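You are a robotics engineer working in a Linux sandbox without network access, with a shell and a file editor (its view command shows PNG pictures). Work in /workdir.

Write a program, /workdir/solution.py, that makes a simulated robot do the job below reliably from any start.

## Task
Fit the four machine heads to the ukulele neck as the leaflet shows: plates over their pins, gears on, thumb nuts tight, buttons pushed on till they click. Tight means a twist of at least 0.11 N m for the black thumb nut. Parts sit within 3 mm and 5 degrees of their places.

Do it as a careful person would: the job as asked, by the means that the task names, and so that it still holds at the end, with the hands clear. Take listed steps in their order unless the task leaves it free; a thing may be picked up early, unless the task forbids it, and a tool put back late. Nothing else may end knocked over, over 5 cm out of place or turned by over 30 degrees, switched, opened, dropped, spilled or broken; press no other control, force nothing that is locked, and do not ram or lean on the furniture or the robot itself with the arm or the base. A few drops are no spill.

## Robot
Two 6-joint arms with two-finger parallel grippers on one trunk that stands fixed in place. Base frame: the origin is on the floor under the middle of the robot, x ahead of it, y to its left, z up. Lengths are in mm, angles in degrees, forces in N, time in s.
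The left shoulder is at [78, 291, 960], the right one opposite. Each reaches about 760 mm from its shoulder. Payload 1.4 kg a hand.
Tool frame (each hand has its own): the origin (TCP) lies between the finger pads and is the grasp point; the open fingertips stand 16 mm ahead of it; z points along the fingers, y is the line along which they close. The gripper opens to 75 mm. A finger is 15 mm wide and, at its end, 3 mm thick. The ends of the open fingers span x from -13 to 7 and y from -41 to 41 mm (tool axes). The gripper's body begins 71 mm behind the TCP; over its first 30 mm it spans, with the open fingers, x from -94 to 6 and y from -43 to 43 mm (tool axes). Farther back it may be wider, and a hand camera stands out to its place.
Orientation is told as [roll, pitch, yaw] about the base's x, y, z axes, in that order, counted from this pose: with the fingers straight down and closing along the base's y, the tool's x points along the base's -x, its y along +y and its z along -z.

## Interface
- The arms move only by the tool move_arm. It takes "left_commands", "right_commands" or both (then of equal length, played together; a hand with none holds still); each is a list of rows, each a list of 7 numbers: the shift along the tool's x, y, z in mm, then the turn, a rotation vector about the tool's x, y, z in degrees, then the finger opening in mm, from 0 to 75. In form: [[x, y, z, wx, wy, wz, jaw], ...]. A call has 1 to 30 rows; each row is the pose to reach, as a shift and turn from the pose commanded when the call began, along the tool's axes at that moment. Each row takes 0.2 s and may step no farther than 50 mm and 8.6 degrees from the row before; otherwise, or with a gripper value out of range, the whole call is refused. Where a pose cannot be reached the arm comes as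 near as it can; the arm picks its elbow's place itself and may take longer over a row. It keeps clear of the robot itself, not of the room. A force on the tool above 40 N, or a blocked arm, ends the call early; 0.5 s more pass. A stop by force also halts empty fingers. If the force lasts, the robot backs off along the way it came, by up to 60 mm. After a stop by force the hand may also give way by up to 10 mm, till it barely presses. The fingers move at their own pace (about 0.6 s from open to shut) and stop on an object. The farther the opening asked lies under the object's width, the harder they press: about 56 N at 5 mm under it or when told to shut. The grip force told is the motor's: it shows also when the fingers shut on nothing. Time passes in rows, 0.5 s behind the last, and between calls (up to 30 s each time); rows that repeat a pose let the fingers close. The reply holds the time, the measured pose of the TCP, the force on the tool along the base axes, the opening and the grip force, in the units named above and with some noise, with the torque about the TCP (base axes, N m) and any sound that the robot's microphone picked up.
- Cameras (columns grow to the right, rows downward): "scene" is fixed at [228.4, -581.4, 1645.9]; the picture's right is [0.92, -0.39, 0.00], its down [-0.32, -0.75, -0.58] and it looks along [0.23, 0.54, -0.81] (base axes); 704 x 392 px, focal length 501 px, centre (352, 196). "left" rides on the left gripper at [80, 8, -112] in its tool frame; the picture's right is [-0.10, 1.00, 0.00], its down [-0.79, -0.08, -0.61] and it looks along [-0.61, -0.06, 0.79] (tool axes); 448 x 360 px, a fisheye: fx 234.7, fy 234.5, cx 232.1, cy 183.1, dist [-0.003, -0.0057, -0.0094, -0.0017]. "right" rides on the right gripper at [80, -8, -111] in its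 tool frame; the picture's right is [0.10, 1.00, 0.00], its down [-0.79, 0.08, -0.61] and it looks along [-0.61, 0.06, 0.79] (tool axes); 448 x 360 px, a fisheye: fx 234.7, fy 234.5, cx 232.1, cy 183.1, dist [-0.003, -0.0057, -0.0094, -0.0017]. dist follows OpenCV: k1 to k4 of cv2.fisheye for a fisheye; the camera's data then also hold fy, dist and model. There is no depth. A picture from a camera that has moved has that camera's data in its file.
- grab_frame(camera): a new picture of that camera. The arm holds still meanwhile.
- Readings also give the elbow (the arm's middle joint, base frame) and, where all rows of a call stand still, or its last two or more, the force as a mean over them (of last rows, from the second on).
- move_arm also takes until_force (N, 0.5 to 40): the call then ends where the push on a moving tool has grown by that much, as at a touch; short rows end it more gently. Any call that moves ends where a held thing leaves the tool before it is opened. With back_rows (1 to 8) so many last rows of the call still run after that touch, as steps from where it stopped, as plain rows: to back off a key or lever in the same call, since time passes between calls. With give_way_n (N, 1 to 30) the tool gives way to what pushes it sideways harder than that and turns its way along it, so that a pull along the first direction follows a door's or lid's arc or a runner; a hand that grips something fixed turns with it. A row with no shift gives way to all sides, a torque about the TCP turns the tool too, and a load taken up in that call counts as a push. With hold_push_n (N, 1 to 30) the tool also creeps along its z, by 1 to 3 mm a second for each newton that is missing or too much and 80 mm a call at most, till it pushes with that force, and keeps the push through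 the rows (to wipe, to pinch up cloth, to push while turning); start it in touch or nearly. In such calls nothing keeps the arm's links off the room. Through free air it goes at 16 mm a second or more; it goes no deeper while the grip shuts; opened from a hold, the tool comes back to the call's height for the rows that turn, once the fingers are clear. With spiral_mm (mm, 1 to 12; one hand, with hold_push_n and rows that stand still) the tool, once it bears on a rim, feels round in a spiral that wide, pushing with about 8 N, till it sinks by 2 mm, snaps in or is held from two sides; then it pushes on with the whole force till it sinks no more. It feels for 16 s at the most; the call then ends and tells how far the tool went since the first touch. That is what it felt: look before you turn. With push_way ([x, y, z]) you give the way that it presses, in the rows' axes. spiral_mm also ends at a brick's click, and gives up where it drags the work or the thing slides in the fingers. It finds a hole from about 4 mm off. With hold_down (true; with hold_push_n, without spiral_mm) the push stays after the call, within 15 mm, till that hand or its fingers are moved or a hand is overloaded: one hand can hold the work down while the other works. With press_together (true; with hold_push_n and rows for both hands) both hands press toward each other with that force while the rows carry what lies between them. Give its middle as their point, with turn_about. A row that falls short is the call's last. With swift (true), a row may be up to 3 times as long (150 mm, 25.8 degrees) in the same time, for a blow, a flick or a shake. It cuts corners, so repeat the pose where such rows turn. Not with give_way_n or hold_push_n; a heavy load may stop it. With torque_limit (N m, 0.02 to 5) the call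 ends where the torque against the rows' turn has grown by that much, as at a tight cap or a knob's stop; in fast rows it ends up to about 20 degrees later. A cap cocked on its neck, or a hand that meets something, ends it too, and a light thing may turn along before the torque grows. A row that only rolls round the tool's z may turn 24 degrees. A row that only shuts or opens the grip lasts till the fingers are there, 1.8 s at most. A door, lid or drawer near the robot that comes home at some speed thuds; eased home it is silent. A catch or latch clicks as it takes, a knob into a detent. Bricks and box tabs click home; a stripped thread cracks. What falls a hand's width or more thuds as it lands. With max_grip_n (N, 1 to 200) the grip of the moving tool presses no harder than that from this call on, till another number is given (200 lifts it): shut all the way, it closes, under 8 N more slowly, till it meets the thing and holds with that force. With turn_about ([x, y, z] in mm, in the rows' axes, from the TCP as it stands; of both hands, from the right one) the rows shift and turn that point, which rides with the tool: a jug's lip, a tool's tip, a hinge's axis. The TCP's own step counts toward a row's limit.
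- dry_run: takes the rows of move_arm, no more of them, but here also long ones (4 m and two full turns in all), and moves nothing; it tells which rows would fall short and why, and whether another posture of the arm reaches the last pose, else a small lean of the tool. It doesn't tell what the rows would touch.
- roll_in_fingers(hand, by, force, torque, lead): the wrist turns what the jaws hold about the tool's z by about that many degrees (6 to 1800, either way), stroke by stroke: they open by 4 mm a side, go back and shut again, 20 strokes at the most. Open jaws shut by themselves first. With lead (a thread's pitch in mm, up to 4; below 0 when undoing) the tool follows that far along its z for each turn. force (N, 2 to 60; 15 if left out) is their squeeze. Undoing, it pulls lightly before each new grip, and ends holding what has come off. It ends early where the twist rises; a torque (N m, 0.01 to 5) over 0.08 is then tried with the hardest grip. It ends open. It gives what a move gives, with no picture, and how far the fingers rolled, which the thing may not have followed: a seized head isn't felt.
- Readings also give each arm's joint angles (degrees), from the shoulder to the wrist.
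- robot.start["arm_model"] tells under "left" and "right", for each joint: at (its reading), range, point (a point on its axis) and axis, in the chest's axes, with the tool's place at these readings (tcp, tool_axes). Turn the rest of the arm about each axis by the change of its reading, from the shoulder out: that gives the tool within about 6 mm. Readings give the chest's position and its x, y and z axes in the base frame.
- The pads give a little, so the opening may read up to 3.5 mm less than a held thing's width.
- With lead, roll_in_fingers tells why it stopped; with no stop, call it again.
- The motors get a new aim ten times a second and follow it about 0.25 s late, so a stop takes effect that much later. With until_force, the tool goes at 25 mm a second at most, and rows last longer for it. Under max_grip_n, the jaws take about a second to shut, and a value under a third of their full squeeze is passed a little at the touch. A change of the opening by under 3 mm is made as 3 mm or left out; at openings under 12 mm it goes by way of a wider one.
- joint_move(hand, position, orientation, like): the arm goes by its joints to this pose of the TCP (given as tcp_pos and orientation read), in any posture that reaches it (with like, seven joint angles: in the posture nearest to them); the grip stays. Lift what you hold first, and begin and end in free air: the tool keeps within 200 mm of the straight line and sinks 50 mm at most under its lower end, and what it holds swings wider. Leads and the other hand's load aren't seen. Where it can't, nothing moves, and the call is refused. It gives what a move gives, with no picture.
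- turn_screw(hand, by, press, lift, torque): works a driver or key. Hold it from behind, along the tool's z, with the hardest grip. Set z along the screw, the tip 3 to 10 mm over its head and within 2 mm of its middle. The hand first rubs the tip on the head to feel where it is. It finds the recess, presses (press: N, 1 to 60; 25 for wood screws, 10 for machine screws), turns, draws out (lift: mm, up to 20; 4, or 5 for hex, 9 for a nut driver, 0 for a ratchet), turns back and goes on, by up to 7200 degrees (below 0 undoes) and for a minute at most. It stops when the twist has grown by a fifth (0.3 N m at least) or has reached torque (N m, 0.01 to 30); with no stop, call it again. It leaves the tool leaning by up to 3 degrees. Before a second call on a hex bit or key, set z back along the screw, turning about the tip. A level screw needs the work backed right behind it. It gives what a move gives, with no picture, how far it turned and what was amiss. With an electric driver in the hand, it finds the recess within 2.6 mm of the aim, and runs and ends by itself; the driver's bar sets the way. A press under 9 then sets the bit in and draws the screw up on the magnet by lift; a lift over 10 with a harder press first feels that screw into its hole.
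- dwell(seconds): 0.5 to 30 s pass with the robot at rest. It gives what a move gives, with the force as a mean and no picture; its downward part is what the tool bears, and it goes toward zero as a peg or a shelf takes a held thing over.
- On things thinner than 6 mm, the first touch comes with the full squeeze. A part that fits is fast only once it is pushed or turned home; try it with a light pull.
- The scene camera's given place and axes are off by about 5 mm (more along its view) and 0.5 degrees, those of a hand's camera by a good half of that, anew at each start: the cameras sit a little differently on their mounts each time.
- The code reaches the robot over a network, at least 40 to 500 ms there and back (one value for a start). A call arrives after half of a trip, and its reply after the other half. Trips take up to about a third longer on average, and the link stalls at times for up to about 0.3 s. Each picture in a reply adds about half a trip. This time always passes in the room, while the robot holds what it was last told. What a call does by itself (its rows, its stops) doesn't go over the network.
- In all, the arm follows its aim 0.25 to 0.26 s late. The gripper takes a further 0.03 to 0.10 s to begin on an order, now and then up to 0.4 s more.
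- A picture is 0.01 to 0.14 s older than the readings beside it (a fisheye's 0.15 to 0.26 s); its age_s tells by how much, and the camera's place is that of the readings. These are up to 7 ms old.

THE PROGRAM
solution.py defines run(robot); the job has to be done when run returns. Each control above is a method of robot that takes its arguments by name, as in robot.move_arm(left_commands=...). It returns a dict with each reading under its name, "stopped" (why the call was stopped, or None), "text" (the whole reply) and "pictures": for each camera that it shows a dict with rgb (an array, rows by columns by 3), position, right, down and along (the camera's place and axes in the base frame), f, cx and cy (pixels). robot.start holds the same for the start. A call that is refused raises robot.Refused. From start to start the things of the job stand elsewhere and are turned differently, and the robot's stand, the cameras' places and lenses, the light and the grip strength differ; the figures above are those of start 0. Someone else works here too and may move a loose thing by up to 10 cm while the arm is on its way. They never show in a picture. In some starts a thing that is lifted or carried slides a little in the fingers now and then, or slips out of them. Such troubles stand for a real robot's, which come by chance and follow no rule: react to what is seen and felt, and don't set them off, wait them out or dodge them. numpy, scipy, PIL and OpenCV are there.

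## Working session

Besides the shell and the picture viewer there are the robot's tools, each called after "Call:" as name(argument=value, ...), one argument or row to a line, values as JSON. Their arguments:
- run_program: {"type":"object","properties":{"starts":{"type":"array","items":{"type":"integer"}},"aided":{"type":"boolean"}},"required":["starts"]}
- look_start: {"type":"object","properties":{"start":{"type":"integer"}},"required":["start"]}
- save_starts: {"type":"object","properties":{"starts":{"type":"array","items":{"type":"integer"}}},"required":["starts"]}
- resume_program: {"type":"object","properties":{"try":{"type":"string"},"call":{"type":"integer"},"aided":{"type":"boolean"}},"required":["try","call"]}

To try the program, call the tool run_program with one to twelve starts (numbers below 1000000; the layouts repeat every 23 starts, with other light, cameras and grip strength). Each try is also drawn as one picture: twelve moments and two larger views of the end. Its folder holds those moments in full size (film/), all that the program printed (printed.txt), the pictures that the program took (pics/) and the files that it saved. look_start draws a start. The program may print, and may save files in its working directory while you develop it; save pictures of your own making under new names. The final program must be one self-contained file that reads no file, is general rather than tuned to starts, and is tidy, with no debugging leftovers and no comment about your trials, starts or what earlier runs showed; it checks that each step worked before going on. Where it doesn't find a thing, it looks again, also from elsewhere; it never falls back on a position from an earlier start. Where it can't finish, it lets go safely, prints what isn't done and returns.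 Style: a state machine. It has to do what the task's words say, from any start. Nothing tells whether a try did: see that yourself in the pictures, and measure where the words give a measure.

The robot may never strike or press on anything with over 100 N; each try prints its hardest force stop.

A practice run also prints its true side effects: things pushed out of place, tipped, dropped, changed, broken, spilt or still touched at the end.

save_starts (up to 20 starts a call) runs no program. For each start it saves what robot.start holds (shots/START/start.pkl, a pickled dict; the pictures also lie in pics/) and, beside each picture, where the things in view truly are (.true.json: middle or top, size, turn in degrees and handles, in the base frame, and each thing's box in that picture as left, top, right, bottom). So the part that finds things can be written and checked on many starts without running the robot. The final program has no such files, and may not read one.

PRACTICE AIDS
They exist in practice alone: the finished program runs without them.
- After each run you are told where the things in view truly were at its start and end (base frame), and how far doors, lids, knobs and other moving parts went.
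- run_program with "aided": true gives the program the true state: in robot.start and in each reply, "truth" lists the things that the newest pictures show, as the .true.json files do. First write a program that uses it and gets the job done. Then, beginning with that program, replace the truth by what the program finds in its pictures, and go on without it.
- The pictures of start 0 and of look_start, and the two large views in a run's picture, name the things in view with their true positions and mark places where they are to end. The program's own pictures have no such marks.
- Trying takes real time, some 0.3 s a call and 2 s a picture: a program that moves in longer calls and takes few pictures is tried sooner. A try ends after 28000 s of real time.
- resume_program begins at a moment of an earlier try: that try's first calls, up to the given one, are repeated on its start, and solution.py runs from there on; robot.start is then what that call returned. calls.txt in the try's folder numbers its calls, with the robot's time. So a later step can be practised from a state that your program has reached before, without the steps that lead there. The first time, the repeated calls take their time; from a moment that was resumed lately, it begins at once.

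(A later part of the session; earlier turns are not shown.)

```bash
cd /workdir && cat dev/src/80_grasp.py; sed -n '/^def wanted_room/,$p' dev/src/82_slide.py
```

```text
# ------------------------------------------------------------------------------------- grasps

@dataclass(frozen=True)
class Kind:
    """How a kind of part is held, and where it ends in the frame of its seat."""
    name: str
    pinch: tuple  # where the pads take it, and the height of their lowest corner
    top: tuple  # where a fingertip can slide it
    width: float
    opening: float
    is_round: bool
    home: tuple
    entry: tuple  # from its home to where the fitting begins
    leeway: tuple = ()  # how far aside, high and turned it may seem when it sits well
    threaded: float = 0  # a height over its home at which its hole is surely round the post
    rest: float = 0  # how high over its home it comes to rest

    @property
    def turns(self):
        """The headings, told from its x axis, from which the fingers can take it."""
        return np.arange(0, 360, 15.0 if self.is_round else 180.0)


KINDS = {
    "plate": Kind("machine head plate", (0, SHAFT_Y, PLATE_THICKNESS), (0, 5, PLATE_THICKNESS), 8, 18, False,
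                  (0, 0, 0), (0, 0, 22), (2.5, 2, 4.5), 13),
    "gear": Kind("brass gear", (0, 0, 2), (0, 0, 8), 24, 38, True,
                 (0, 0, PLATE_THICKNESS), (0, 0, 20), (2.5, 4.5, 6), 11),
    "nut": Kind("thumb nut", (0, 0, 2), (0, 0, 10), 18, 32, True,
                (0, 0, PLATE_THICKNESS + 8), (0, 0, 11), (2.5, 2, 6), 6, 6.2),
    "button": Kind("tuning button", (-1, 0, 0), (0, 0, 9), 27.5, 41, False,
                   (-43.5, SHAFT_Y, SHAFT_Z - 4.5), (-15, 0, 0)),
}
TIPPED_KINDS = {"gear": replace(KINDS["gear"], pinch=(0, 0, 9), top=(0, 0, 24.4), is_round=False),
                "nut": replace(KINDS["nut"], pinch=(0, 0, 6), top=(0, 0, 18.2), is_round=False)}
TILTS = np.arange(-30, 46, 5.0)
HEADINGS = np.arange(0, 360, 15.0)
HOVER = 35


def traits(part):
    return (TIPPED_KINDS if part.is_tipped else KINDS)[part.kind]


def top_of(part):
    return carry(part.pose, traits(part).top)


def grip_pose(place, heading, tilt):
    """The hand with its pads over a place and their lowest corner at its height."""
    pinch = np.stack(np.broadcast_arrays(np.interp(tilt, (0, 45), (-0.8, 2)), 0, 12), -1)
    pose = hand_pose(place, heading, tilt, pinch)
    pose[..., 2, 3] += np.asarray(place)[..., 2] - carry(pose, TOES)[..., 2].min(-1)
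    return pose


def canted_pose(place, heading, tilt, cant, beyond):
    """Like grip_pose, with one finger lower than the other and the pads some way beyond the place."""
    shift = np.stack(np.broadcast_arrays(beyond, 0, 0.15 * np.abs(cant)), -1)
    return frame(place) @ spin(2, heading) @ frame(shift) @ spin(0, cant) @ grip_pose((0, 0, 0), 0, tilt)


def backed(hand, rise, slanted):
    """The hand that much higher: straight up, or drawn back along its fingers."""
    along = hand[..., :3, 2] / hand[..., 2:3, 2]
    return frame(rise * np.where(np.expand_dims(slanted, -1), along, -DOWN)) @ hand


@dataclass
class Grasp:
    """An arm, with the hand's heading told from the part's x axis, its tilt and its opening, and more for tight corners."""
    arm: Arm
    turn: float
    tilt: float
    opening: float
    cant: float = 0
    beyond: float = 0
    is_slanted: bool = False

    def pose(self, part, rise=0):
        """The hand on the part, or so much higher on its way there."""
        hand = canted_pose(carry(part.pose, traits(part).pinch), yaw_of(part.pose) + self.turn, self.tilt, self.cant, self.beyond)
        return backed(hand, rise, self.is_slanted)


def awkwardness(shop, arm, ways, opening, skip=None, coming=(), least=1):
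    """What speaks against each way, a list of the hand's poses; infinite where it leaves less than the least room.

    A way is dearer if it begins much like one that has failed."""
    q = arm.model.joints_for(np.array(ways))
    spare = arm.linkage.spare(q).min(0)
    room = np.where(spare > 4.5, 15.0, least)
    for postures in q:
        fit = room > least
        blocks = np.array_split(postures[fit], fit.sum() // 400 + 1)
        room[fit] = np.minimum(room[fit], np.concatenate([shop.clearance(arm, block, opening, skip, True, coming) for block in blocks]))
    tightness = 20 / np.maximum(room, 1) + 3 * np.maximum(1 - room, 0)
    cost = np.where(room > least, tightness + 20 / np.clip(spare - 3, 1, 25), np.inf)
    for miss in shop.misses:
        near = np.linalg.norm(ways[0][..., :3, 3] - miss[:3, 3], axis=-1) < 20
        cost += 7 * near * ((ways[0][..., :3, :3] * miss[:3, :3]).sum((-1, -2)) > 1 + 2 * np.cos(np.radians(28)))
    return cost


def grasp_costs(shop, part, poses, entry=(0, 0, 0), finished=False):
    """The costs of holding a part at these poses, over arm, pose, turn and tilt.

    They can be told for the neck as it is, or as finished as it may be when the part's turn comes."""
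    kind, coming = traits(part), ("plate", part.kind) * finished
    hands = grip_pose(carry(poses, kind.pinch)[:, None, None], (yaw_of(poses)[:, None] + kind.turns)[..., None], TILTS)
    taste = np.abs(TILTS - 8) / 12
    if poses[:, 2, 3].min(initial=np.inf) < shop.neck.pose[2, 3] - 20:
        ways = [hands, raised(hands, HOVER), raised(hands, NECK_HEIGHT + SHAFT_Z)]
        taste = taste + np.where(shop.is_roofed(part, poses, coming), np.inf, 0)[:, None, None]
    else:
        before = frame(poses[:, :3, :3] @ np.array(entry, float))[:, None, None] @ hands
        ways = [hands, raised(before, HOVER if entry[2] == 0 else 10)] + [before] * bool(entry[0])
        taste = taste + 2.5 * sum(shop.crowding(hands, gap, part) for gap in (kind.width, kind.opening - 3))
    return np.array([awkwardness(shop, arm, ways, kind.opening, part, coming) + taste for arm in shop.arms])


def taking_costs(shop, part, finished=False):
    """Like grasp_costs where the part lies, and dearer where something would hide it from the camera."""
    kind, costs = traits(part), grasp_costs(shop, part, part.pose[None], finished=finished)
    hands = grip_pose(carry(part.pose, kind.pinch), (yaw_of(part.pose) + kind.turns)[:, None], TILTS)
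    eyes, top = (raised(hands, 25) @ shop.arms[0].model.mount)[..., None, :3, 3], top_of(part)
    rays = top + (eyes - top) * np.linspace(0.15, 0.7, 8)[:, None]
    return costs + 10 * (np.minimum(shop.distances(rays), shop.from_neck(rays)).min(-1) < 3)


def free_spots(shop, part):
    """Bare places on the bench, well apart, where a part can be set down."""
    heights = shop.heights
    room = heights.spread(heights.bare).ravel()
    for other in shop.parts:
        if other is not part and other.parent is shop.bench:
            room = np.minimum(room, np.linalg.norm(heights.cells - other.middle[:2], axis=1) - other.shape.radius)
    room = np.minimum(room, shop.beside_neck(np.c_[heights.cells, np.zeros(len(room))]) - 15)
    reach = np.array([np.linalg.norm(heights.cells - arm.linkage.foot[:2], axis=1) for arm in shop.arms])
    merit = np.minimum(room, part.shape.radius + 25) - 0.08 * np.abs(reach - 390).min(0) - 0.03 * reach.max(0)
    merit[room < part.shape.radius + 6] = -np.inf
    spots = []
    while len(spots) < 10 and np.isfinite(merit.max()):
        spots.append(heights.cells[merit.argmax()])
        merit[np.linalg.norm(heights.cells - spots[-1], axis=1) < 55] = -np.inf
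    return np.array(spots).reshape(-1, 2)


def spot_poses(shop, part, spots, options):
    """The part's poses for options of (the spot's number, yaw)."""
    centres = np.c_[spots[options[:, 0].astype(int)], np.full(len(options), shop.bench.pose[2, 3])]
    return frame(centres) @ spin(2, options[:, 1]) @ flat(*-part.shape.middle[:2])


@dataclass
class Plan:
    """How to take a part, and the level pose to bring it to: its home, a stop on the bench, or None for any bare spot."""
    grasp: Grasp
    goal: np.ndarray
    direct: bool
    cost: float
    taking: float


def plan_move(shop, part, home, whim=0, stops=True, aside=False, fitting=None):
    """The cheapest grasp that gets a part home, if need be by setting it down and taking it anew.

    A whim varies the choice, so that what has failed isn't tried in just the same way. A part that
    is moved aside goes only as far as a stop that the finished neck will leave free. For one that
    is to serve as a tool, fitting tells what speaks against each hold."""
    kind = traits(part)

    def by_hold(costs):
        """A round part is held alike from every heading."""
        return costs.min(2, keepdims=True) if kind.is_round else costs

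    taking = taking_costs(shop, part)
    taking += whim * shop.random.uniform(0, 1, taking.shape)
    if fitting is None:
        fitting = grasp_costs(shop, part, home[None], kind.entry)
    goals, ending, onward = home[None], fitting, np.array([np.inf if aside else 0])
    if stops and np.isfinite(taking.min()) and (taking + by_hold(fitting) + onward).min() > 16:
        spots = free_spots(shop, part)
        poses = spot_poses(shop, part, spots, grid(np.arange(len(spots)), [0] if kind.is_round else HEADINGS))
        resting = grasp_costs(shop, part, poses, finished=aside)
        holds, rest = by_hold(resting), np.minimum(by_hold(fitting), 50 if aside else np.inf)
        for _ in range(2):
            after = (holds + rest).min((0, 2, 3)) + 4
            rest = np.minimum(rest, (holds + after[:, None, None]).min(1, keepdims=True, initial=np.inf))
        goals, ending, onward = np.concatenate([goals, poses]), np.concatenate([fitting, resting], 1), np.append(onward, after)
    total = taking + by_hold(ending) + onward[:, None, None]
    side, goal, turn, tilt = np.unravel_index(total.argmin(), total.shape)
    swivel = kind.turns[ending[side, goal, :, tilt].argmin()] - kind.turns[turn] if kind.is_round else 0
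    grasp = Grasp(shop.arms[side], kind.turns[turn], TILTS[tilt], kind.opening)
    first = taking[side, 0, turn, tilt] if np.isfinite(total.min()) else taking.min()
    return Plan(grasp, goals[goal] @ spin(2, swivel), goal == 0, total.min(), first)


def bites(part, hands):
    """For each pose of a hand, how far both pads reach to either side of a round part's middle, below its top."""
    outline = [(x, z) for z, back in ((17.6, -4), (15.5, -5), (13, -7.5), (10, -10.5), (7, -13.5)) for x in np.linspace(back, 6.7, 5)]
    reaches = []
    for y in np.array((-0.5, 0.5)) * traits(part).width:
        pad = carry(hands, np.insert(outline, 1, y, axis=1)) - top_of(part)
        along = (pad * unit(np.cross(hands[:, :3, 1], DOWN))[:, None]).sum(-1)
        reaches += [np.where(pad[..., 2] < -1, way * along, -9).max(1) for way in (-1, 1)]
    return np.min(reaches, axis=0)


def plan_nip(shop, part, whim):
    """The best way to take a round part out of a corner with the edges of the pads. The fingers may graze.

    A hand that leans back comes in along its fingers, and so passes under an edge."""
    kind, nips = traits(part), []
    options = grid(np.arange(0, 360, 7.5), np.arange(-30, 53, 2), span(10, 5), np.arange(-4.5, 5, 1.5))
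    hands = canted_pose(carry(part.pose, kind.pinch), yaw_of(part.pose) + options[:, 0], *options.T[1:])
    bite = bites(part, hands)
    taste = np.abs(options[:, 1] - 8) / 12 + (options[:, 2] / 5) ** 2 + 2 * np.maximum(4 - bite, 0) ** 2 + 4
    options, hands, taste = options[bite > 1], hands[bite > 1], taste[bite > 1] + whim * shop.random.uniform(0, 1, (bite > 1).sum())
    ways = [backed(hands, rise, options[:, 1] < 0) for rise in (0, 15, HOVER)]
    for arm in shop.arms:
        costs = awkwardness(shop, arm, ways + [raised(ways[-1], 18)], kind.width + 10, part, least=-2) + taste
        turn, tilt, cant, beyond = options[costs.argmin()]
        nips.append(Plan(Grasp(arm, turn, tilt, kind.width + 10, cant, beyond, tilt < 0), None, False, costs.min(), costs.min()))
    return min(nips, key=lambda nip: nip.cost)
def wanted_room(shop, button, homes, most):
    """How far the leaflet should go back for a hand to bring the buttons to their homes."""
    local, costs = shop.leaflet.local, []
    for distance in np.unique(np.clip((0, 20, 32, 42), 0, max(most, 0))):
        shop.leaflet.local = local @ flat(distance, 0)
        cost = grasp_costs(shop, button, homes, KINDS["button"].entry).min((0, 2, 3)).max()
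        costs.append((min(cost, 60) + 6 * (distance > 0) + distance / 10, distance))
    shop.leaflet.local = local
    return min(costs)[1]


def plan_push(shop, distance):
    """The arm and its pose with the shut fingers on the leaflet, as squarely on its middle as may be."""
    options, way = grid(span(40, 20), (70, 100, 130), span(60, 15), (25, 38, 50)), shop.leaflet.pose[:3, 0]
    places = carry(shop.leaflet.pose @ spin(1, 30), np.c_[np.zeros(len(options)), options[:, :2]])
    hands = hand_pose(places, bearing(way) + options[:, 2], options[:, 3])
    costs = []
    for arm in shop.arms:
        q = arm.model.joints_for(frame(np.outer((-25, distance + 25), way))[:, None] @ hands)
        spare, room = arm.linkage.spare(q).min(0), shop.clearance(arm, q[0], 0)
        taste = (np.abs(options - (0, 100, 0, 38)) / (10, 30, 20, 12)).sum(1)
        costs.append(np.where((spare > 3) & (room > 15), taste + 20 / np.clip(spare, 3, 25), np.inf))
    if not np.isfinite(np.min(costs)):
        raise Trouble("no hand gets at the leaflet")
    side, option = np.unravel_index(np.argmin(costs), np.shape(costs))
    note("PUSH AT", side, options[option], distance)  # dev
    return shop.arms[side], hands[option]


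def push_leaflet(shop, arm, hand, distance):
    """Push the leaflet back a little."""
    leaflet = shop.leaflet
    place, way = carry(hand, TIP), leaflet.pose[:3, 0]
    before = frame(-20 * way - 15 * DOWN) @ hand
    shop.park(shop.other(arm))
    shop.travel(arm, before, 0)
    shop.look(arm)
    for depth in np.arange(-10, distance + 25, 5):
        arm.glide(frame(depth * way) @ hand)
        moved = (carry(arm.pose, TIP) - place) @ way
        note("LEAF", depth, moved, arm.force)  # dev
        if moved > distance - 4 or np.linalg.norm(arm.force) > 9:
            break
    leaflet.put(shop.bench, leaflet.seen_from(shop.bench) @ flat(max(moved, 0), 0), [3, 3, 0, 0, 0, 1.5])
    arm.glide(before, step=8)
    shop.measure(shop.look(arm), leaflet, 0.4)
    note("LEAFLET", twist_of(leaflet.seen_from(shop.neck)))  # dev
```

View /workdir/runs/040_start206/film.png

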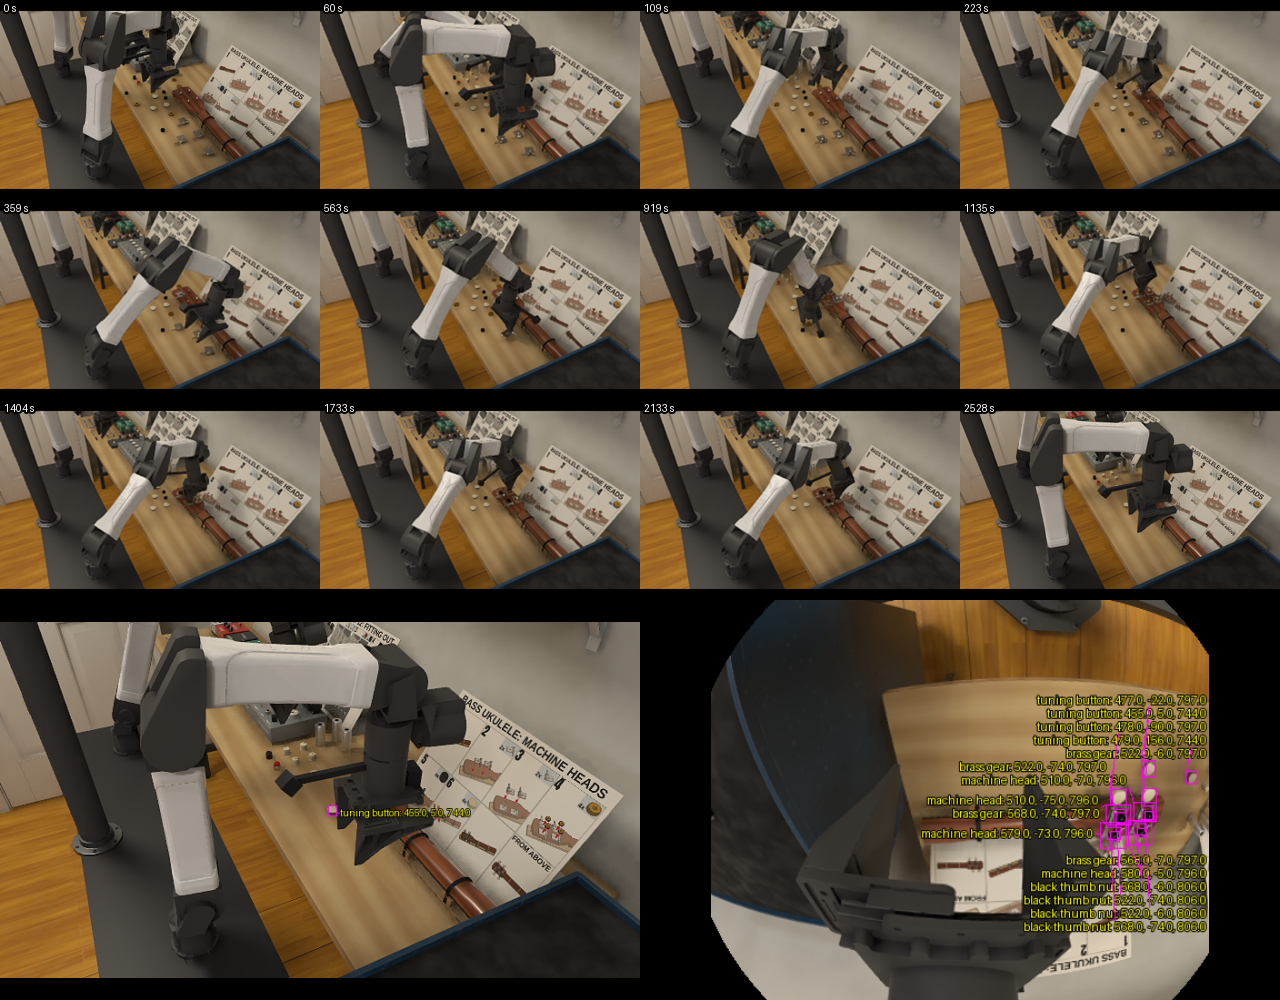

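```bash
cd /workdir && cat dev/lib.py; sed -n 20,32p runs/040_start206/notes.txt | cut -c1-900; ls runs/040_start206; cat dev/src/70_shop.py
```

```text
import os;os.environ.setdefault("OMP_NUM_THREADS","1");os.environ.setdefault("OPENBLAS_NUM_THREADS","1")
import sys,json,pickle,time,os,glob
sys.path.insert(0,'/workdir/dev')
from build import source
from mont import mont
_own=os.environ.get('SOL')
if _own: exec(compile(open(glob.glob(f'/workdir/runs/{_own}*')[0]+'/solution.py').read().split('import pickle as _pickle')[0],'own.py','exec'))
else: exec(compile(source(),'solution.py','exec'))
np.set_printoptions(suppress=True,precision=2,linewidth=190)
_LOG=[(0,0,{})]
def note(*a,**k): pass
def trace(*a,**k): pass
def overlay(rgb,uv,size=380,cols=None,half=None):
    m=(uv.min(0)+uv.max(0))/2;h=half or np.clip(np.ptp(uv,axis=0).max()/2+8,20,230);z=size/2/h
    M=np.array([[-z,0,size/2+z*m[0]],[0,-z,size/2+z*m[1]]]);im=cv2.warpAffine(np.ascontiguousarray(rgb[...,::-1]),M,(size,size),flags=cv2.INTER_CUBIC)
    for i,p in enumerate(uv@M[:,:2].T+M[:,2]):
        if cols is not False: cv2.circle(im,tuple((p*16).astype(int)),18,(0,255,0) if cols is None else cols[i],-1,cv2.LINE_AA,4)
    return im
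def show(tr,pose,size=380,half=None,dots=True):
    P,N,M=tr.outline(pose)
    rgb=(255*(tr.picture.light/255)**(1/2.2)).round().astype(np.uint8)
    if len(P)<2: return cv2.resize(rgb[::-1,::-1,::-1],(size,size))
    uv,n=tr.pixels(pose,P,N);d,w=tr.picture.edges(uv,n,M,1.5)
    return overlay(rgb,uv,size,dots and [(0,255,0) if a>.3 and abs(b)<1.2 else (255,0,255) for a,b in zip(w,d)],half)
def sheet(ims,cols=5,path='/workdir/out/m.png'):
    ims=list(ims)
    while len(ims)%cols and len(ims)>cols: ims.append(0*ims[0])
    cv2.imwrite(path,np.vstack([np.hstack(ims[i:i+cols]) for i in range(0,len(ims),cols)]))
def label(im,text):
    for k,t in enumerate(text.split('\n')): cv2.putText(im,t,(3,14+15*k),0,.45,(255,255,0),1,cv2.LINE_AA)
    return im
def cases(pattern='*',**want):
    return [c for f in sorted(glob.glob(f'/workdir/out/cases/{pattern}.pkl')) for c in pickle.load(open(f,'rb')) if all(c[k]==v for k,v in want.items())]
def case_tracker(c,shape):
    pic=Picture(dict(c['data'],rgb=cv2.imread(c['file'])[...,::-1].copy()),c['colour'],0)
    table=dict(SHAPES,NECK=NECK,LEAFLET=LEAFLET,PLATFORM=PLATFORM,fingers=finger_shape(round(c['gap'],1)))
    return Tracker(pic,shape,[(table[n],p) for n,p in c['screens']])
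def plot(series,size=(250,230),title='',lim=None):
    "series: list of (x,y) arrays"
    im=np.full((size[1],size[0],3),40,np.uint8);X=np.concatenate([np.ravel(s[0]) for s in series]);Y=np.concatenate([np.ravel(s[1]) for s in series])
    lo,hi=(np.array([X.min(),Y.min()]),np.array([X.max(),Y.max()])) if lim is None else map(np.array,lim)
    f=lambda x,y:np.c_[10+(x-lo[0])/(hi[0]-lo[0]+1e-9)*(size[0]-20),size[1]-10-(y-lo[1])/(hi[1]-lo[1]+1e-9)*(size[1]-45)].astype(np.int32)
    cv2.polylines(im,[f(np.array([lo[0],hi[0]]),np.zeros(2)),f(np.zeros(2),np.array([lo[1],hi[1]]))],False,(90,90,90))
    for (x,y),c in zip(series,itertools.cycle([(0,255,0),(0,160,255),(255,200,0),(255,0,255),(255,255,255),(0,0,255)])):
        p=f(np.asarray(x),np.asarray(y));cv2.polylines(im,[p],False,c,1,cv2.LINE_AA)
        for a in p: cv2.circle(im,tuple(map(int,a)),2,c,-1)
    cv2.rectangle(im,(0,0),size,(0,0,0),2)
    return label(im,f'{title}\nx {lo[0]:.1f}..{hi[0]:.1f} y {lo[1]:.2f}..{hi[1]:.2f}')
def load_shop(layout):
    "a shop as surveyed, without views"
    s=pickle.load(open(f'/workdir/out/shops/{layout}.pkl','rb'))
    class R: start=s['start']
    shop=Shop(R())
    for k,v in s['arms'].items(): shop.belief.mean[shop.belief.blocks[k]]=v
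    shop.bench=Thing(shop.belief,'bench',None,None,s['bench'],np.zeros(6))
    shop.neck=Thing(shop.belief,'neck',NECK,shop.bench,inverse(s['bench'])@s['neck'],np.zeros(6))
    shop.leaflet=Thing(shop.belief,'leaflet',LEAFLET,shop.bench,inverse(s['bench'])@s['leaflet'],np.zeros(6))
    for kind,pose,trust in s['parts']:
        p=Thing(shop.belief,kind,SHAPES[kind],shop.bench,inverse(s['bench'])@pose,np.zeros(6));p.trust=trust;shop.parts.append(p)
    shop.heights=Heights.__new__(Heights);shop.heights.__dict__.update(s['heights'])
    if hasattr(Heights,"wall_in"): shop.heights.wall_in()
    return shop
NAMES={'machine head':'plate','brass gear':'gear','black thumb nut':'nut','tuning button':'button'}
def truths(layout):
    out={}
    for f in glob.glob(f'/workdir/shots/{layout}/pics/*.true.json'):
        d=json.load(open(f));d=d if isinstance(d,list) else next(v for v in d.values() if isinstance(v,list))
        for t in d: out[t['name'],tuple(t['centre'])]=t
    return list(out.values())
def load_views(layout,when='late'):
    s=pickle.load(open(f'/workdir/out/shops/v{layout}.pkl','rb'));w=s[when]
    class R: start=s['start']
    shop=Shop(R())
    for k,v in w['arms'].items(): shop.belief.mean[shop.belief.blocks[k]]=v
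    shop.bench=Thing(shop.belief,'bench',None,None,w['bench'],np.zeros(6))
    shop.neck=Thing(shop.belief,'neck',NECK,shop.bench,inverse(w['bench'])@w['neck'],np.zeros(6))
    for c in s['views'][:w['count']]:
        arm=shop.arms[SIDES.index(c['side'])];v=View(Picture(dict(c['data'],rgb=cv2.imread(c['file'])[...,::-1].copy()),c['colour']),arm)
        v.q=c['q'];v.fingers=finger_shape(round(c['gap'],1));v.n=c['n'];v.anchored=True;shop.survey.append(v)
    return shop
[37 t=98]   see neck ok sup 0.94 n 62 sur 0.3 [ 0.22 -0.36 -0.01 -0.06 -0.    0.01]
[40 t=109]   see neck ok sup 0.97 n 219 sur 1.2 [ 1.09 -1.1  -0.51  0.22  0.31  0.08]
[42 t=114]   see neck ok sup 0.71 n 211 sur 0.5 [-1.05  0.46 -0.14  0.07 -0.09  0.04]
[49 t=136]   see neck NO sup 1.00 n 9 sur 1.1 [-1.81 -1.23 -2.29 -0.18  0.24 -0.  ]
[51 t=143]   see neck ok sup 1.00 n 73 sur 1.1 [ 2.73  1.19  1.54  0.11 -0.18  0.  ]
[54 t=151]   see neck ok sup 0.95 n 128 sur 1.3 [ 1.68  1.61 -0.5   0.09  0.09 -0.25]
[54 t=151] leaflet [  49.94 -184.91  -49.8    -0.     -0.     -2.8 ] 168.60237
[54 t=151] SURVEYED ('button', 1.0, 493.0, 142.0) ('button', 1.0, 445.0, 75.0) ('button', 1.0, 465.0, -9.0) ('button', 1.0, 398.0, -2.0) ('nut', 0.97, 330.0, 170.0) ('nut', 0.96, 487.0, 42.0) ('nut', 0.95, 503.0, 90.0) ('gear', 0.94, 340.0, 62.0) ('nut', 0.93, 370.0, -149.0) ('gear', 0.91, 597.0, 99.0) ('gear', 0.9, 604.0, 163.0) ('gear', 0.86, 452.0, -73.0) ('plate', 0.8, 404.0, -227.0) ('plate', 0.79, 466.0, -141.0) ('plate', 0.78, 467.0, -328.0) ('plate', 0.75, 480.0, -235.0) ('button', 0.56, 527.0, 275.0) ('button', 0.49, 519.0, 217.0) ('button', 0.43, 469.0, 215.0) ('button', 0.42, 473.0, 276.0) ('button', 0.42, 710.0, 282.0) ('button', 0.35, 657.0, 215.0) ('nut', 0.33, 602.0, -125.0)
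[54 t=151] STATE choose
[54 t=151] STATE make_room
[54 t=151] STATE choose
[54 t=151] STATE approach
[54 t=151] PLAN plate 0 [ 404.5  -226.93  743.61] right 0.0 20.0 True 7.46 3.5 [532.84 -21.86 787.26] 0 0
calls.txt
film
film.png
log.pkl
notes.txt
pics
printed.txt
solution.py


class Shop:
    """What is known about the bench and both arms, with the means to look and to move safely."""

    def __init__(self, robot):
        self.robot, self.belief = robot, Filter()
        self.arms = [Arm(robot, self.belief, side) for side in SIDES]
        self.bench_colours = {side: [np.array([0.2, 0.44, 4.8])] for side in SIDES}
        self.bench = self.neck = self.leaflet = self.heights = None
        self.parts, self.landmarks, self.survey, self.misses, self.fitted = [], [], [], [], set()
        self.random = np.random.default_rng(0)

    def other(self, arm):
        return self.arms[1 - self.arms.index(arm)]

    def nearest_first(self, place):
        return sorted(self.arms, key=lambda arm: np.linalg.norm(arm.linkage.foot - place))

    def loose(self, kinds, trust=0.4):
        return [part for part in self.parts if part.kind in kinds and part.parent is self.bench and part.trust > trust]

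    def fitted_parts(self, kind):
        return [part for part in self.parts if part.kind == kind and part.parent is self.neck]

    def part_at(self, place, kind):
        distances = {part: np.linalg.norm(part.middle - place) for part in self.parts if part.parent is self.bench or part.kind == kind}
        return min((part for part in distances if distances[part] < 20), key=distances.get, default=None)

    def on_headstock(self, points):
        local = carry(inverse(self.neck.pose), points)
        return (self.beside_neck(points) < 0) & (local[..., 1] > -100) & (local[..., 2] > -15)

    def on_bench(self, part):
        return part.parent is self.bench and not self.on_headstock(part.middle)

    # ---- looking

    def look(self, arm):
        """Take a picture and set the hand's pose right by the neck and the gears on it, if they show."""
        data = self.robot.grab_frame(camera=arm.side)["pictures"][arm.side]
        colours = self.bench_colours[arm.side]
        leeway = np.array([0.025, 0.045, 0.35]) if len(colours) > 6 else np.inf
        picture = Picture(data, np.median(colours[-1:] if len(colours) < 3 else colours[1:16], axis=0), leeway)
        colours.append(picture.bench_colour)
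        view = View(picture, arm)
        view.anchored = self.neck is not None and self.measure(view, self.neck, 0.45, 40)
        near = [part for part in self.landmarks if np.linalg.norm(part.middle - view.camera[:3, 3]) < 220]
        view.anchored |= sum(self.measure(view, part, 0.65, 25) for part in near) > 1
        return view

    def tracker(self, view, shape, thing=None):
        into = inverse(view.camera)
        screens = [(view.fingers, into @ view.model.pose_at(view.q)), (PLATFORM, into)]
        screens += [(other.shape, into @ other.pose) for other in [self.neck, self.leaflet] + self.parts
                    if other is not None and other is not thing]
        return Tracker(view.picture, shape, screens)

    def measure(self, view, thing, support=0.5, count=12, slack=None):
        """Correct the estimates by a thing's outline. False if the picture doesn't bear it out.

        The slack tells how far the thing may have shifted since it was last seen."""
        shapes, least_rise = {self.bench: (LYING_SHAPES, 0.62), self.neck: (SEATED_SHAPES, -1)}.get(thing.parent, (LIFTED_SHAPES, 0.5))
        edgewise = thing.kind == "gear" and unit((inverse(thing.pose) @ view.camera)[:3, 3])[2] < least_rise
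        shape = thing.shape if thing.is_tipped or edgewise else shapes.get(thing.kind, thing.shape)
        return self.take_in(self.tracker(view, shape, thing), thing, support, count, slack,
                            lambda x: inverse(view.cameras(x)) @ thing.poses(x))

    def shows(self, view, thing):
        """Whether enough of a thing's outline should be in a view."""
        return len(self.tracker(view, thing.shape, thing).outline(inverse(view.camera) @ thing.pose)[0]) >= 25

    def measure_fingers(self, view):
        return self.take_in(Tracker(view.picture, view.fingers, []), None, 0.6, 40, None,
                            lambda x: inverse(view.cameras(x)) @ view.model.true_poses(x, view.q))

    def take_in(self, tracker, thing, support, count, slack, function):
        expected, slope = self.belief.linearise(function)
        cov = slope @ self.belief.cov @ slope.T
        sighting, shifted = tracker.find(expected, cov), False
        if slack is not None:
            wide = cov + np.diag(np.square(slack))
            other = tracker.find(expected, wide)
            shifted = (other.support > sighting.support + np.interp(other.support, (0.5, 0.7), (0.4, 0.15))
                       or other.support > 0.8 and other.snugness > sighting.snugness + 0.12)
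            if shifted:
                sighting, cov = other, wide
        off = twist_of(inverse(expected) @ sighting.pose)
        surprise = np.sqrt(off @ np.linalg.solve(cov + 1e-3 * np.eye(6), off))
        good = sighting.support >= support and sighting.count >= count and surprise < 7
        trace("sight", (thing.kind if thing else "fingers") + "*" * bool(shifted), tracker, sighting, off, cov, surprise, good)  # dev
        if good:
            if shifted:
                self.belief.loosen(thing, slack)
            self.belief.update(function, sighting.pose, sighting.information, sighting.pull)
        return good

    def note_touch(self, thing, point, base, level):
        """A point of a hand or of what it holds rests at a level of the bench's or the neck's frame."""
        def place(x):
            return frame(carry(inverse(base.poses(x)) @ thing.poses(x), point))

        seen = place(self.belief.mean)
        trace("touch", seen[2, 3] - level)  # dev
        seen[2, 3] = level
        self.belief.update(place, seen, np.diag([0, 0, 1 / 0.4 ** 2, 0, 0, 0]), np.zeros(6))

    # ---- keeping clear

    def distances(self, points):
        """From points to the nearest obstacle but the arms, the bench's top, the neck and the loose parts."""
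        found = [box_distance(points, PLATFORM.corners.min(0), PLATFORM.corners.max(0)) - 8]
        if self.leaflet is not None:
            local = carry(inverse(self.leaflet.pose @ spin(1, 30)), points)
            found.append(box_distance(local, (0, -210, -100), (150, 210, 297)))
        if self.heights is not None:
            found.append(self.heights.distance(points))
        return np.min(found, axis=0)

    def beside_neck(self, points):
        """How far points lie beside the neck and its cradle, seen from above."""
        local = carry(inverse(self.neck.pose), points)[..., :2]
        head = (local @ HEADSTOCK_SIDES[:, :2].T + HEADSTOCK_SIDES[:, 2]).max(-1)
        return np.minimum(head, box_distance(local, *CRADLE))

    def from_neck(self, points, coming=()):
        """From points to the bench, the neck and its posts, and to the shafts and buttons that it has or that are coming."""
        local, beside = carry(inverse(self.neck.pose), points), self.beside_neck(points)
        over, posts = local[..., 2] - 4 * (local[..., 1] < -100), np.array((36, 45, 21) if self.fitted or coming else (27, 38, 18))
        found = [np.hypot(np.maximum(beside, 0), np.maximum(over, 0)) + np.minimum(np.maximum(beside, over), 0),
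                 box_distance(local, -posts, posts), local[..., 2] + NECK_HEIGHT]
        for seat in range(len(SEATS)):
            on_shaft = carry(inverse(SEATS[seat]), local) - (0, SHAFT_Y, SHAFT_Z)
            for kind, corners in (("plate", [(SHAFT_END, -6, -6), (0, 6, 6)]), ("button", [(-57, -14, -5), (-30, 14, 5)])):
                if kind in coming or (kind, seat) in self.fitted:
                    found.append(box_distance(on_shaft, *corners))
        return np.min(found, axis=0)

    def from_parts(self, points, skipped):
        """From points to the loose parts."""
        room = np.inf
        for part in self.parts:
            if part not in skipped and part.parent is self.bench:
                local = carry(inverse(part.pose), points)
                room = np.minimum(room, box_distance(local, part.shape.corners.min(0), part.shape.corners.max(0)))
        return room

    def is_roofed(self, part, poses, coming):
        """For each pose of a part on the bench, whether the headstock, a shaft or a button is over it."""
        points = carry(poses, part.shape.dots)
        points[..., 2] = self.neck.pose[2, 3] + SHAFT_Z
        return (self.beside_neck(points).min(-1) < -4) | (self.from_neck(points, coming).min(-1) < 2)

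    def overlap(self, shape, pose):
        """How deep a shape at a pose would reach into the headstock or into what is fitted to it."""
        points = carry(pose, shape.dots)
        depths = [NECK.solids[0].depth(carry(inverse(raised(self.neck.pose, 1)), points))]
        for part in self.parts:
            if part.parent is self.neck:
                depths += [solid.depth(carry(inverse(part.pose), points)) for solid in part.shape.body]
                depths += [solid.depth(carry(inverse(pose) @ part.pose, part.shape.dots)) for solid in shape.body]
        return np.concatenate(depths).max()

    def crowding(self, hands, gap, skip):
        """For each pose of a hand, whether the ends of its fingers meet something that stands on the headstock."""
        ends, met = carry(hands, grid((6.7, 1, -4), (-gap / 2 - 2, gap / 2 + 2), [15])), False
        for thing in [self.neck] + [part for part in self.parts if part.parent is self.neck and part is not skip]:
            local = carry(inverse(thing.pose), ends)
            for solid in thing.shape.solids:
                if solid.corners[:, 2].max() > 5:
                    met = met | (solid.depth(local) > -0.5).any(-1)
        return met

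    def clearance(self, arm, q, gap, skip=None, working=False, coming=()):
        """The least room round the hand in each posture. At work, the fingers' ends may touch down."""
        balls = hand_balls(gap)
        if arm.held is not None and not working:
            load = carry(arm.held.seen_from(arm.model), arm.held.shape.dots)
            balls = np.vstack([balls, np.pad(load, ((0, 0), (0, 1)))])
        points = carry(arm.model.pose_at(q), balls[:, :3])
        room = self.distances(points)
        if not working:
            other = self.other(arm)
            elbow, wrist, tool = other.linkage.links(other.model.q)
            for ball in (*np.linspace(elbow[:3, 3], wrist[:3, 3], 4), *carry(tool, [(-44, 0, -150), (-44, 0, -50), (60, 0, -115)])):
                room = np.minimum(room, np.linalg.norm(points - ball, axis=-1) - 85)
        shoulder = carry(frame(arm.linkage.foot) @ spin(2, q[..., 0]), (arm.linkage.offset, 0, 0))
        elbow, wrist = (link[..., :3, 3] for link in arm.linkage.links(q)[:2])
        for share, radius in ((-0.1, 75), (0.25, 55), (0.5, 50)):
            room = np.minimum(room, np.linalg.norm(points - (shoulder + share * (elbow - shoulder))[..., None, :], axis=-1) - radius)
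        if self.neck is not None:
            below = self.from_neck(points, coming)
            if working:
                ends = points[..., :8, :]
                below[..., :8] = np.where(ends[..., 2] > self.neck.pose[2, 3] - 5, 99, self.beside_neck(ends))
            room = np.minimum(room, below)
        room = np.minimum(room, self.from_parts(points, [skip]))
        forearm = self.distances(np.stack([wrist, (3 * wrist + elbow) / 4], -2)) - 50
        return np.minimum((room - balls[:, 3]).min(-1), forearm.min(-1))

    def roomy_rise(self, arm, goal, gap):
        """How far above a pose the hand has room enough to come in at speed."""
        rises = np.arange(0, 61, 10)
        q = arm.model.joints_for(frame(np.outer(rises, -DOWN)) @ goal)
        return rises[np.argmax((arm.linkage.spare(q) > 2) * (100 + np.minimum(self.clearance(arm, q, gap), 18)) - rises / 20)]

    def travel(self, arm, goal, jaw=None, settle=True):
        """Go to a true pose of the hand, rising and drawing in as far as the way needs."""
        if self.clearance(arm, arm.model.q, arm.gap) < 2:
            arm.lift(25)
        start, end = arm.aimed_joints, arm.model.joints_for(arm.within_reach(goal))
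        gap = max(arm.gap, jaw or 0)
        need = min(22.0, self.clearance(arm, np.array([start, end]), gap).min() - 1.5)
        routes = []
        for rise, draw in itertools.product((0, 30, 60, 100, 150, 220), (0, 40, 100)):
            top = min(arm.pose[2, 3], goal[2, 3]) + rise
            vias = [self.drawn_in(arm, q, top, draw) for q in (start, end)]
            stops = [start, *vias, end]
            route = np.concatenate([np.linspace(a, b, count) for a, b, count in zip(stops, stops[1:], (9, 24, 9))])
            if arm.linkage.spare(route).min() > min(3, arm.linkage.spare(np.array([start, end])).min() - 0.1):
                room = self.clearance(arm, route, gap)
                short = max(need - room.min(), 0) + max(22 - room[13:-13].min(), 0) * ramp(np.abs(end - start).max(), 5, 12)
                routes.append((30 * short + rise + draw, stops[1:]))
                if short == 0 and draw == 0:
                    break
        if not routes:
            raise Trouble("no way leads there")
        arm.move(min(routes, key=lambda route: route[0])[1], jaw, settle)

    @staticmethod
    def drawn_in(arm, q, top, draw):
        pose = arm.linkage.pose(q)
        pose[:2, 3] -= draw * unit(pose[:2, 3] - arm.linkage.foot[:2])
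        pose[2, 3] += max(top - arm.model.pose_at(q)[2, 3], 0)
        return arm.linkage.joints(pose)

    def park(self, arm):
        swing = 12 * np.sign(arm.linkage.foot[1])
        goal = lookout(arm, swing, 240, 50, 0)
        if np.linalg.norm(arm.pose[:3, 3] - goal[:3, 3]) > 30:
            self.travel(arm, goal, settle=False)


def hand_pose(place, heading, tilt, point=TIP):
    """The hand with a point of it at a place, the fingers leaning toward a heading and closing level."""
    return frame(place) @ spin(2, heading) @ spin(1, 180 - np.asarray(tilt, float)) @ frame(-np.asarray(point))


def lookout(arm, swing, out, up, tilt, turn=0):
    """A pose told from the arm's own shoulder."""
    place = carry(frame(arm.linkage.foot) @ spin(2, swing) @ frame(np.stack(np.broadcast_arrays(out, 0, up), -1)), (0, 0, 0))
    return hand_pose(place, np.add(swing, turn), tilt, (0, 0, 0))
```

```bash
cd /workdir && cat dev/src/65_room.py; cat dev/t37.py; cat dev/mock.py | head -80
```

```text
# ----------------------------------------------------------------------------------- the room

def box_distance(points, low, high):
    over = np.maximum(np.subtract(low, points), points - high)
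    return np.linalg.norm(np.maximum(over, 0), axis=-1) + np.minimum(over.max(-1), 0)


def hand_balls(gap):
    """Balls (x, y, z, radius) that cover the hand; the first eight are the fingers' ends."""
    ends = [(5.5, 1.5, 15, 1.5), (-3, 1.5, 15, 1.5), (4, 3, 0, 3), (-16, 2.5, 0, 3)]
    roots = [(1, 6, -20, 6), (-35, 5, -20, 6), (-3, 10, -42, 10), (-32, 9, -42, 10), (-62, 8, -42, 10),
             (-5, 12, -62, 12), (-45, 12, -62, 12), (-83, 12, -62, 12)]
    ridges = [(4.5, 5.5, -10, 2), (4.5, 9.5, -21, 2), (4.5, 13.5, -31, 2), (4.5, 17, -41, 2), (-47, 5, -28, 3), (-72, 7, -44, 4)]
    fingers = [(x, way * (gap / 2 + y), z, r) for x, y, z, r in ends + roots + ridges for way in (-1, 1)]
    body = [(x, y, -86, 17) for x in (-10, -44, -78) for y in (-30, 30)]
    return np.array(fingers + body + [(-44, 0, -125, 34), (-44, 0, -170, 40), (30, 0, -140, 12), (86, 0, -119, 24)], float)


class Heights:
    """How high things stand on the bench, carved out of the views that show it bare.

    Shiny things mirror the bench in their flanks, so up to some height a top alone counts too."""

    CELL, CORNER, CELLS = 3.0, np.array([0.0, -750.0]), (310, 500)
    LEVELS = np.array([4, 12, 22, 33, 44, 54, 64, 74, 95, 130, 180, 240.0])
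    SHINY = 75
    excess = 0

    def __init__(self, shop):
        self.floor = shop.bench.pose[2, 3]
        self.cells = self.CORNER + self.CELL * grid(*map(np.arange, self.CELLS))
        standing = np.ones(len(self.cells), bool)
        beyond_platform = box_distance(self.cells, PLATFORM.corners.min(0)[:2], PLATFORM.corners.max(0)[:2]) > 45
        self.layers, self.known = [], self.under(shop.loose(KINDS, 0.6))
        for level in self.LEVELS:
            points = np.c_[self.cells, np.full(len(self.cells), self.floor + level)]
            seen, clear, bare = sum(self.votes(view, points[standing], shop) for view in shop.survey)
            if not self.layers:
                self.bare = ((bare >= 1) & (bare >= 0.7 * seen)).reshape(self.CELLS)
                _, patches, sizes, _ = cv2.connectedComponentsWithStats(
                    cv2.morphologyEx(self.bare.astype(np.uint8), cv2.MORPH_CLOSE, np.ones((15, 15), np.uint8)))
                self.top = (patches > 0) & (sizes[patches, cv2.CC_STAT_AREA] > 2000)
            standing[standing] = (seen > 0) & (clear < 0.25 * seen)
            layer = standing & beyond_platform
            if 20 < level < self.SHINY:
                over = self.top.ravel() & beyond_platform
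                layer[over] |= self.floating(shop, points[over])
            self.layers.append(cv2.morphologyEx(layer.reshape(self.CELLS).astype(np.uint8), cv2.MORPH_OPEN, np.ones((3, 3), np.uint8)))
        self.wall_in()

    def wall_in(self):
        """Beside the robot, furniture may stand unseen wherever the bench is not."""
        front, side = PLATFORM.corners.max(0)[:2] + 45
        beside = ((self.cells[:, 0] < front) & (np.abs(self.cells[:, 1]) > side)).reshape(self.CELLS)
        for layer in self.layers[4:]:
            layer[beside & ~self.top] = 1
        self.bare[0] = False
        self.leave_out([])

    def under(self, parts):
        near = [np.linalg.norm(self.cells - part.middle[:2], axis=1) < part.shape.radius + 7 for part in parts]
        return np.any(near + [np.zeros(len(self.cells), bool)], axis=0).reshape(self.CELLS)

    def behind(self, view, points):
        """Where the rays through the points meet the bench."""
        eye = view.camera[:3, 3]
        return eye + (points - eye) * (eye[2] - self.floor) / np.maximum(eye[2] - points[:, 2:], 1)

    def votes(self, view, points, shop):
        """A view's votes, with the known parts counted as bare bench."""
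        votes = view.votes(points, shop)
        return np.maximum(votes, votes[0] * self.at(self.known, self.behind(view, points)))

    def floating(self, shop, points):
        """Which points hide the bench from several views and lie in front of it in hardly any."""
        seen = clear = hiding = 0
        for view in shop.survey:
            votes = self.votes(view, points, shop)
            seen, clear = seen + votes[0], clear + votes[1]
            hiding = hiding + (votes[0] > votes[1]) * self.at(self.top, self.behind(view, points))
        return (hiding >= 2) & (seen >= 3) & (clear < 0.2 * seen)

    def leave_out(self, parts):
        """Parts are kept track of one by one, so their places count as bare here."""
        near = self.under(parts)
        self.bare |= near
        for layer in self.layers[:4]:
            layer[near] = 0
        self.distances = np.dstack([self.spread(1 - layer) for layer in self.layers])

    def spread(self, free):
        return np.minimum(cv2.distanceTransform(free.astype(np.uint8), cv2.DIST_L2, 5) * self.CELL, 300)

    def at(self, table, points):
        index = np.clip(np.round((points[..., :2] - self.CORNER) / self.CELL), 0, np.subtract(self.CELLS, 1)).astype(int)
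        return table[index[..., 0], index[..., 1]]

    def distance(self, points):
        over = np.maximum(points[..., 2:] - self.floor - np.append(self.LEVELS[1:], 300), 0)
        return np.sqrt((self.at(self.distances, points) ** 2 + over ** 2).min(-1)) + self.excess


def unscreened(shop, eye, points, beyond=1.0, margin=2):
    """Which rays from the eye to the points, drawn out that many times, miss the platform, the neck and the leaflet."""
    free = np.ones(len(points), bool)
    for shape, pose, doubt in ((PLATFORM, np.eye(4), 12), (NECK, shop.neck.pose, 0), (LEAFLET, shop.leaflet.pose, 4)):
        into = inverse(pose)
        for solid in shape.body[:2]:
            free[free] = solid.entry(carry(into, eye), carry(into, points[free]), margin + doubt) > beyond
    return free


class View:
    """A picture with the readings that belong to it."""

    def __init__(self, picture, arm):
        self.picture, self.model, self.q = picture, arm.model, arm.model.q
        self.fingers = finger_shape(round(arm.gap, 1))

    def cameras(self, x):
        return self.model.camera_poses(x, self.q)

    @property
    def camera(self):
        return self.cameras(self.model.belief.mean)

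    def open_pixels(self):
        """Where the picture shows the room and not the hand."""
        pixels = grid(*map(np.arange, self.picture.size // 4)) * 4 + 1.5
        into = inverse(self.model.pose_at(self.q)) @ self.camera
        hidden = self.fingers.hides(into[:3, 3], carry(into, 400 * self.picture.rays(pixels)), 2.5)
        mask = (self.picture.shows(pixels) & ~hidden).reshape(self.picture.size // 4).T
        return cv2.resize(mask.astype(np.float32), self.picture.size.tolist(), interpolation=cv2.INTER_NEAREST)

    def colours(self, points):
        """The colours that the picture has at points of the room, and which of them it shows."""
        pixels = self.picture.project(carry(inverse(self.camera), points))
        return sample(self.picture.colour, pixels), sample(self.open_pixels, pixels) > 0.5

    def detail(self):
        """The picture's small dark and light marks."""
        bright = self.picture.colour[..., 2]
        marks = np.clip(cv2.GaussianBlur(bright, (0, 0), 1.2) - cv2.GaussianBlur(bright, (0, 0), 6), -0.2, 0.2)
        return marks * cv2.erode(self.open_pixels, np.ones((13, 13), np.uint8))

    def votes(self, points, shop):
        """For each point: seen; seen in front of the bench or the floor; seen in front of the bench."""
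        colour, shown = self.colours(points)
        shown &= np.linalg.norm(points - self.camera[:3, 3], axis=1) < 650
        shown[shown] = unscreened(shop, self.camera[:3, 3], points[shown], 3)
        bare = likeness("bench", colour) > 0.5
        floor = (colour[:, 0] > 0.1) & (colour[:, 1] > 0.15)
        return np.array([shown, shown & (bare | floor), shown & bare], int)
from lib import *
import resource
rss=lambda:resource.getrusage(0).ru_maxrss//1024
shop=load_shop(21);print('loaded',rss())
nut=min(shop.loose(['nut']),key=lambda p:np.linalg.norm(p.middle[:2]-(489,-117)))
home=shop.neck.pose@SEATS[0]@frame(KINDS['nut'].home)
for name,f in (('move',lambda:plan_move(shop,nut,home,aside=True)),('plate',lambda:plan_move(shop,shop.loose(['plate'])[0],shop.neck.pose@SEATS[3])),('slide',lambda:plan_slide(shop,nut)),('rake',lambda:plan_rake(shop,nut)[0]),('nip',lambda:plan_nip(shop,nut,0))):
    t=time.time();p=f();print(name,round(p.cost,3),rss(),round(time.time()-t,1),flush=True)
"state machine on a kinematic fake robot with stubbed vision: catches slips of the pen and planning dead ends"
import lib,sys,random
from lib import *
L=int(sys.argv[1]);P=float(sys.argv[2]) if len(sys.argv)>2 else 0;verbose=len(sys.argv)>3
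rnd=random.Random(L)
shop=load_shop(L)
if L==0:
    for k,xy in (('gear',(595,-108)),('nut',(592,35))):
        p=Thing(shop.belief,k,SHAPES[k],shop.bench,flat(*xy),np.zeros(6));p.trust=.8;shop.parts.append(p)
real=[p for k in KINDS for p in sorted(shop.loose([k]),key=lambda p:-p.trust)[:4]]
class Fake:
    class Refused(Exception): pass
    def __init__(s): s.start=shop.robot.start;s.r={k:v for k,v in s.start.items() if k!='pictures'};s.r['stopped']=None;s.rows=0;s.pose={a:read_pose(s.start,a) for a in SIDES};s.strokes=0
    def move_arm(s,**k):
        side='left' if 'left_commands' in k else 'right';rows=np.array(k[side+'_commands']);s.rows+=len(rows)+4
        s.pose[side]=p=s.pose[side]@twisted(rows[-1,:6]);r=dict(s.r)
        r[side+'_tcp_pos']=p[:3,3];r[side+'_orientation']=Rotation.from_matrix((p@spin(1,-180))[:3,:3]).as_euler('xyz',degrees=True)
        r[side+'_finger_gap']=max(rows[-1,6],KINDS[job.part.kind].width-1.5) if job.part is not None and STATE not in('slide_out','make_room') else rows[-1,6]
        r[side+'_wrist_torque']=[0,0,.3 if STATE=='tighten' or job.turner and job.turner.turned>2200 else 0];r['heard']='snap';r[side+'_force']=[0,0,2.];r['stopped']='force' if rnd.random()<P/25 else None
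        if r['stopped'] and rnd.random()<.3: r[side+'_finger_gap']=0
        s.r=r;return r
robot=Fake();shop.robot=robot
for a in shop.arms: a.robot=robot
job=Job.__new__(Job);lib.Shop=lambda r:shop;Job.__init__(job,robot)
STATE=''
def note(*a):
    global STATE
    if a[0]=='STATE': STATE=a[1]
    if a[0]=='PLAN': print(f'{a[1]}{a[2]}',a[3][:2].round().astype(int),f'{a[4][0]}{a[6]:.0f}{"" if a[7] else "via"}:{a[8]:.0f}/{a[9]:.0f}',end=' | ' if not verbose else '\n',flush=True)
    elif a[0]=='RAKE': print(*a,end=' | ')
    elif a[0] in('rise','SLIDE','LEAFLET','PUSH AT','excess'): print(a[0],*[np.round(x) if x is not None else x for x in a[1:]],end=' | ')
    elif a[0]=='shaft gap': print('S',end=' ')
    elif verbose and a[0]=='STATE': print(' >',a[1])
lib.note=note
class V: anchored=True
lib.survey=lambda s:None;lib.take_stock=lambda *a:[]
type(shop).look=lambda s,arm:V()
type(shop).measure=lambda s,*a,**k:rnd.random()>P
type(shop).shows=lambda s,*a:True
type(shop).note_touch=lambda *a:None
lib.confirm=lambda s,v,p,d=1:rnd.random()>P
def look_round(s,kinds,c,reach,enough):
    found=[p for p in s.loose(kinds,.5)];enough(found);return found
lib.look_round=look_round
def newly_found(s,kind,place):
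    back=[p for p in real if p not in s.parts and p.kind==kind];s.parts+=back;return back
lib.newly_found=newly_found
def sight(s):
    s.nut.local=s.seat@frame((0,0,10+max(6-s.turned/360,0)));s.plate.put(shop.neck,s.seat@spin(2,3*(s.pauses==0)),ON_PIN)
NutTurner.sight=sight
lib.Heights=lambda s:s.heights
ButtonPusher.is_captive=(lambda f:lambda s:f(s) or True)(ButtonPusher.is_captive)
Arm.strain=lambda s,*a:np.zeros(6)
t=time.time();print('LAYOUT',L);job.run();print(f'sim {robot.rows*.2:.0f} cpu {time.time()-t:.0f}')
```

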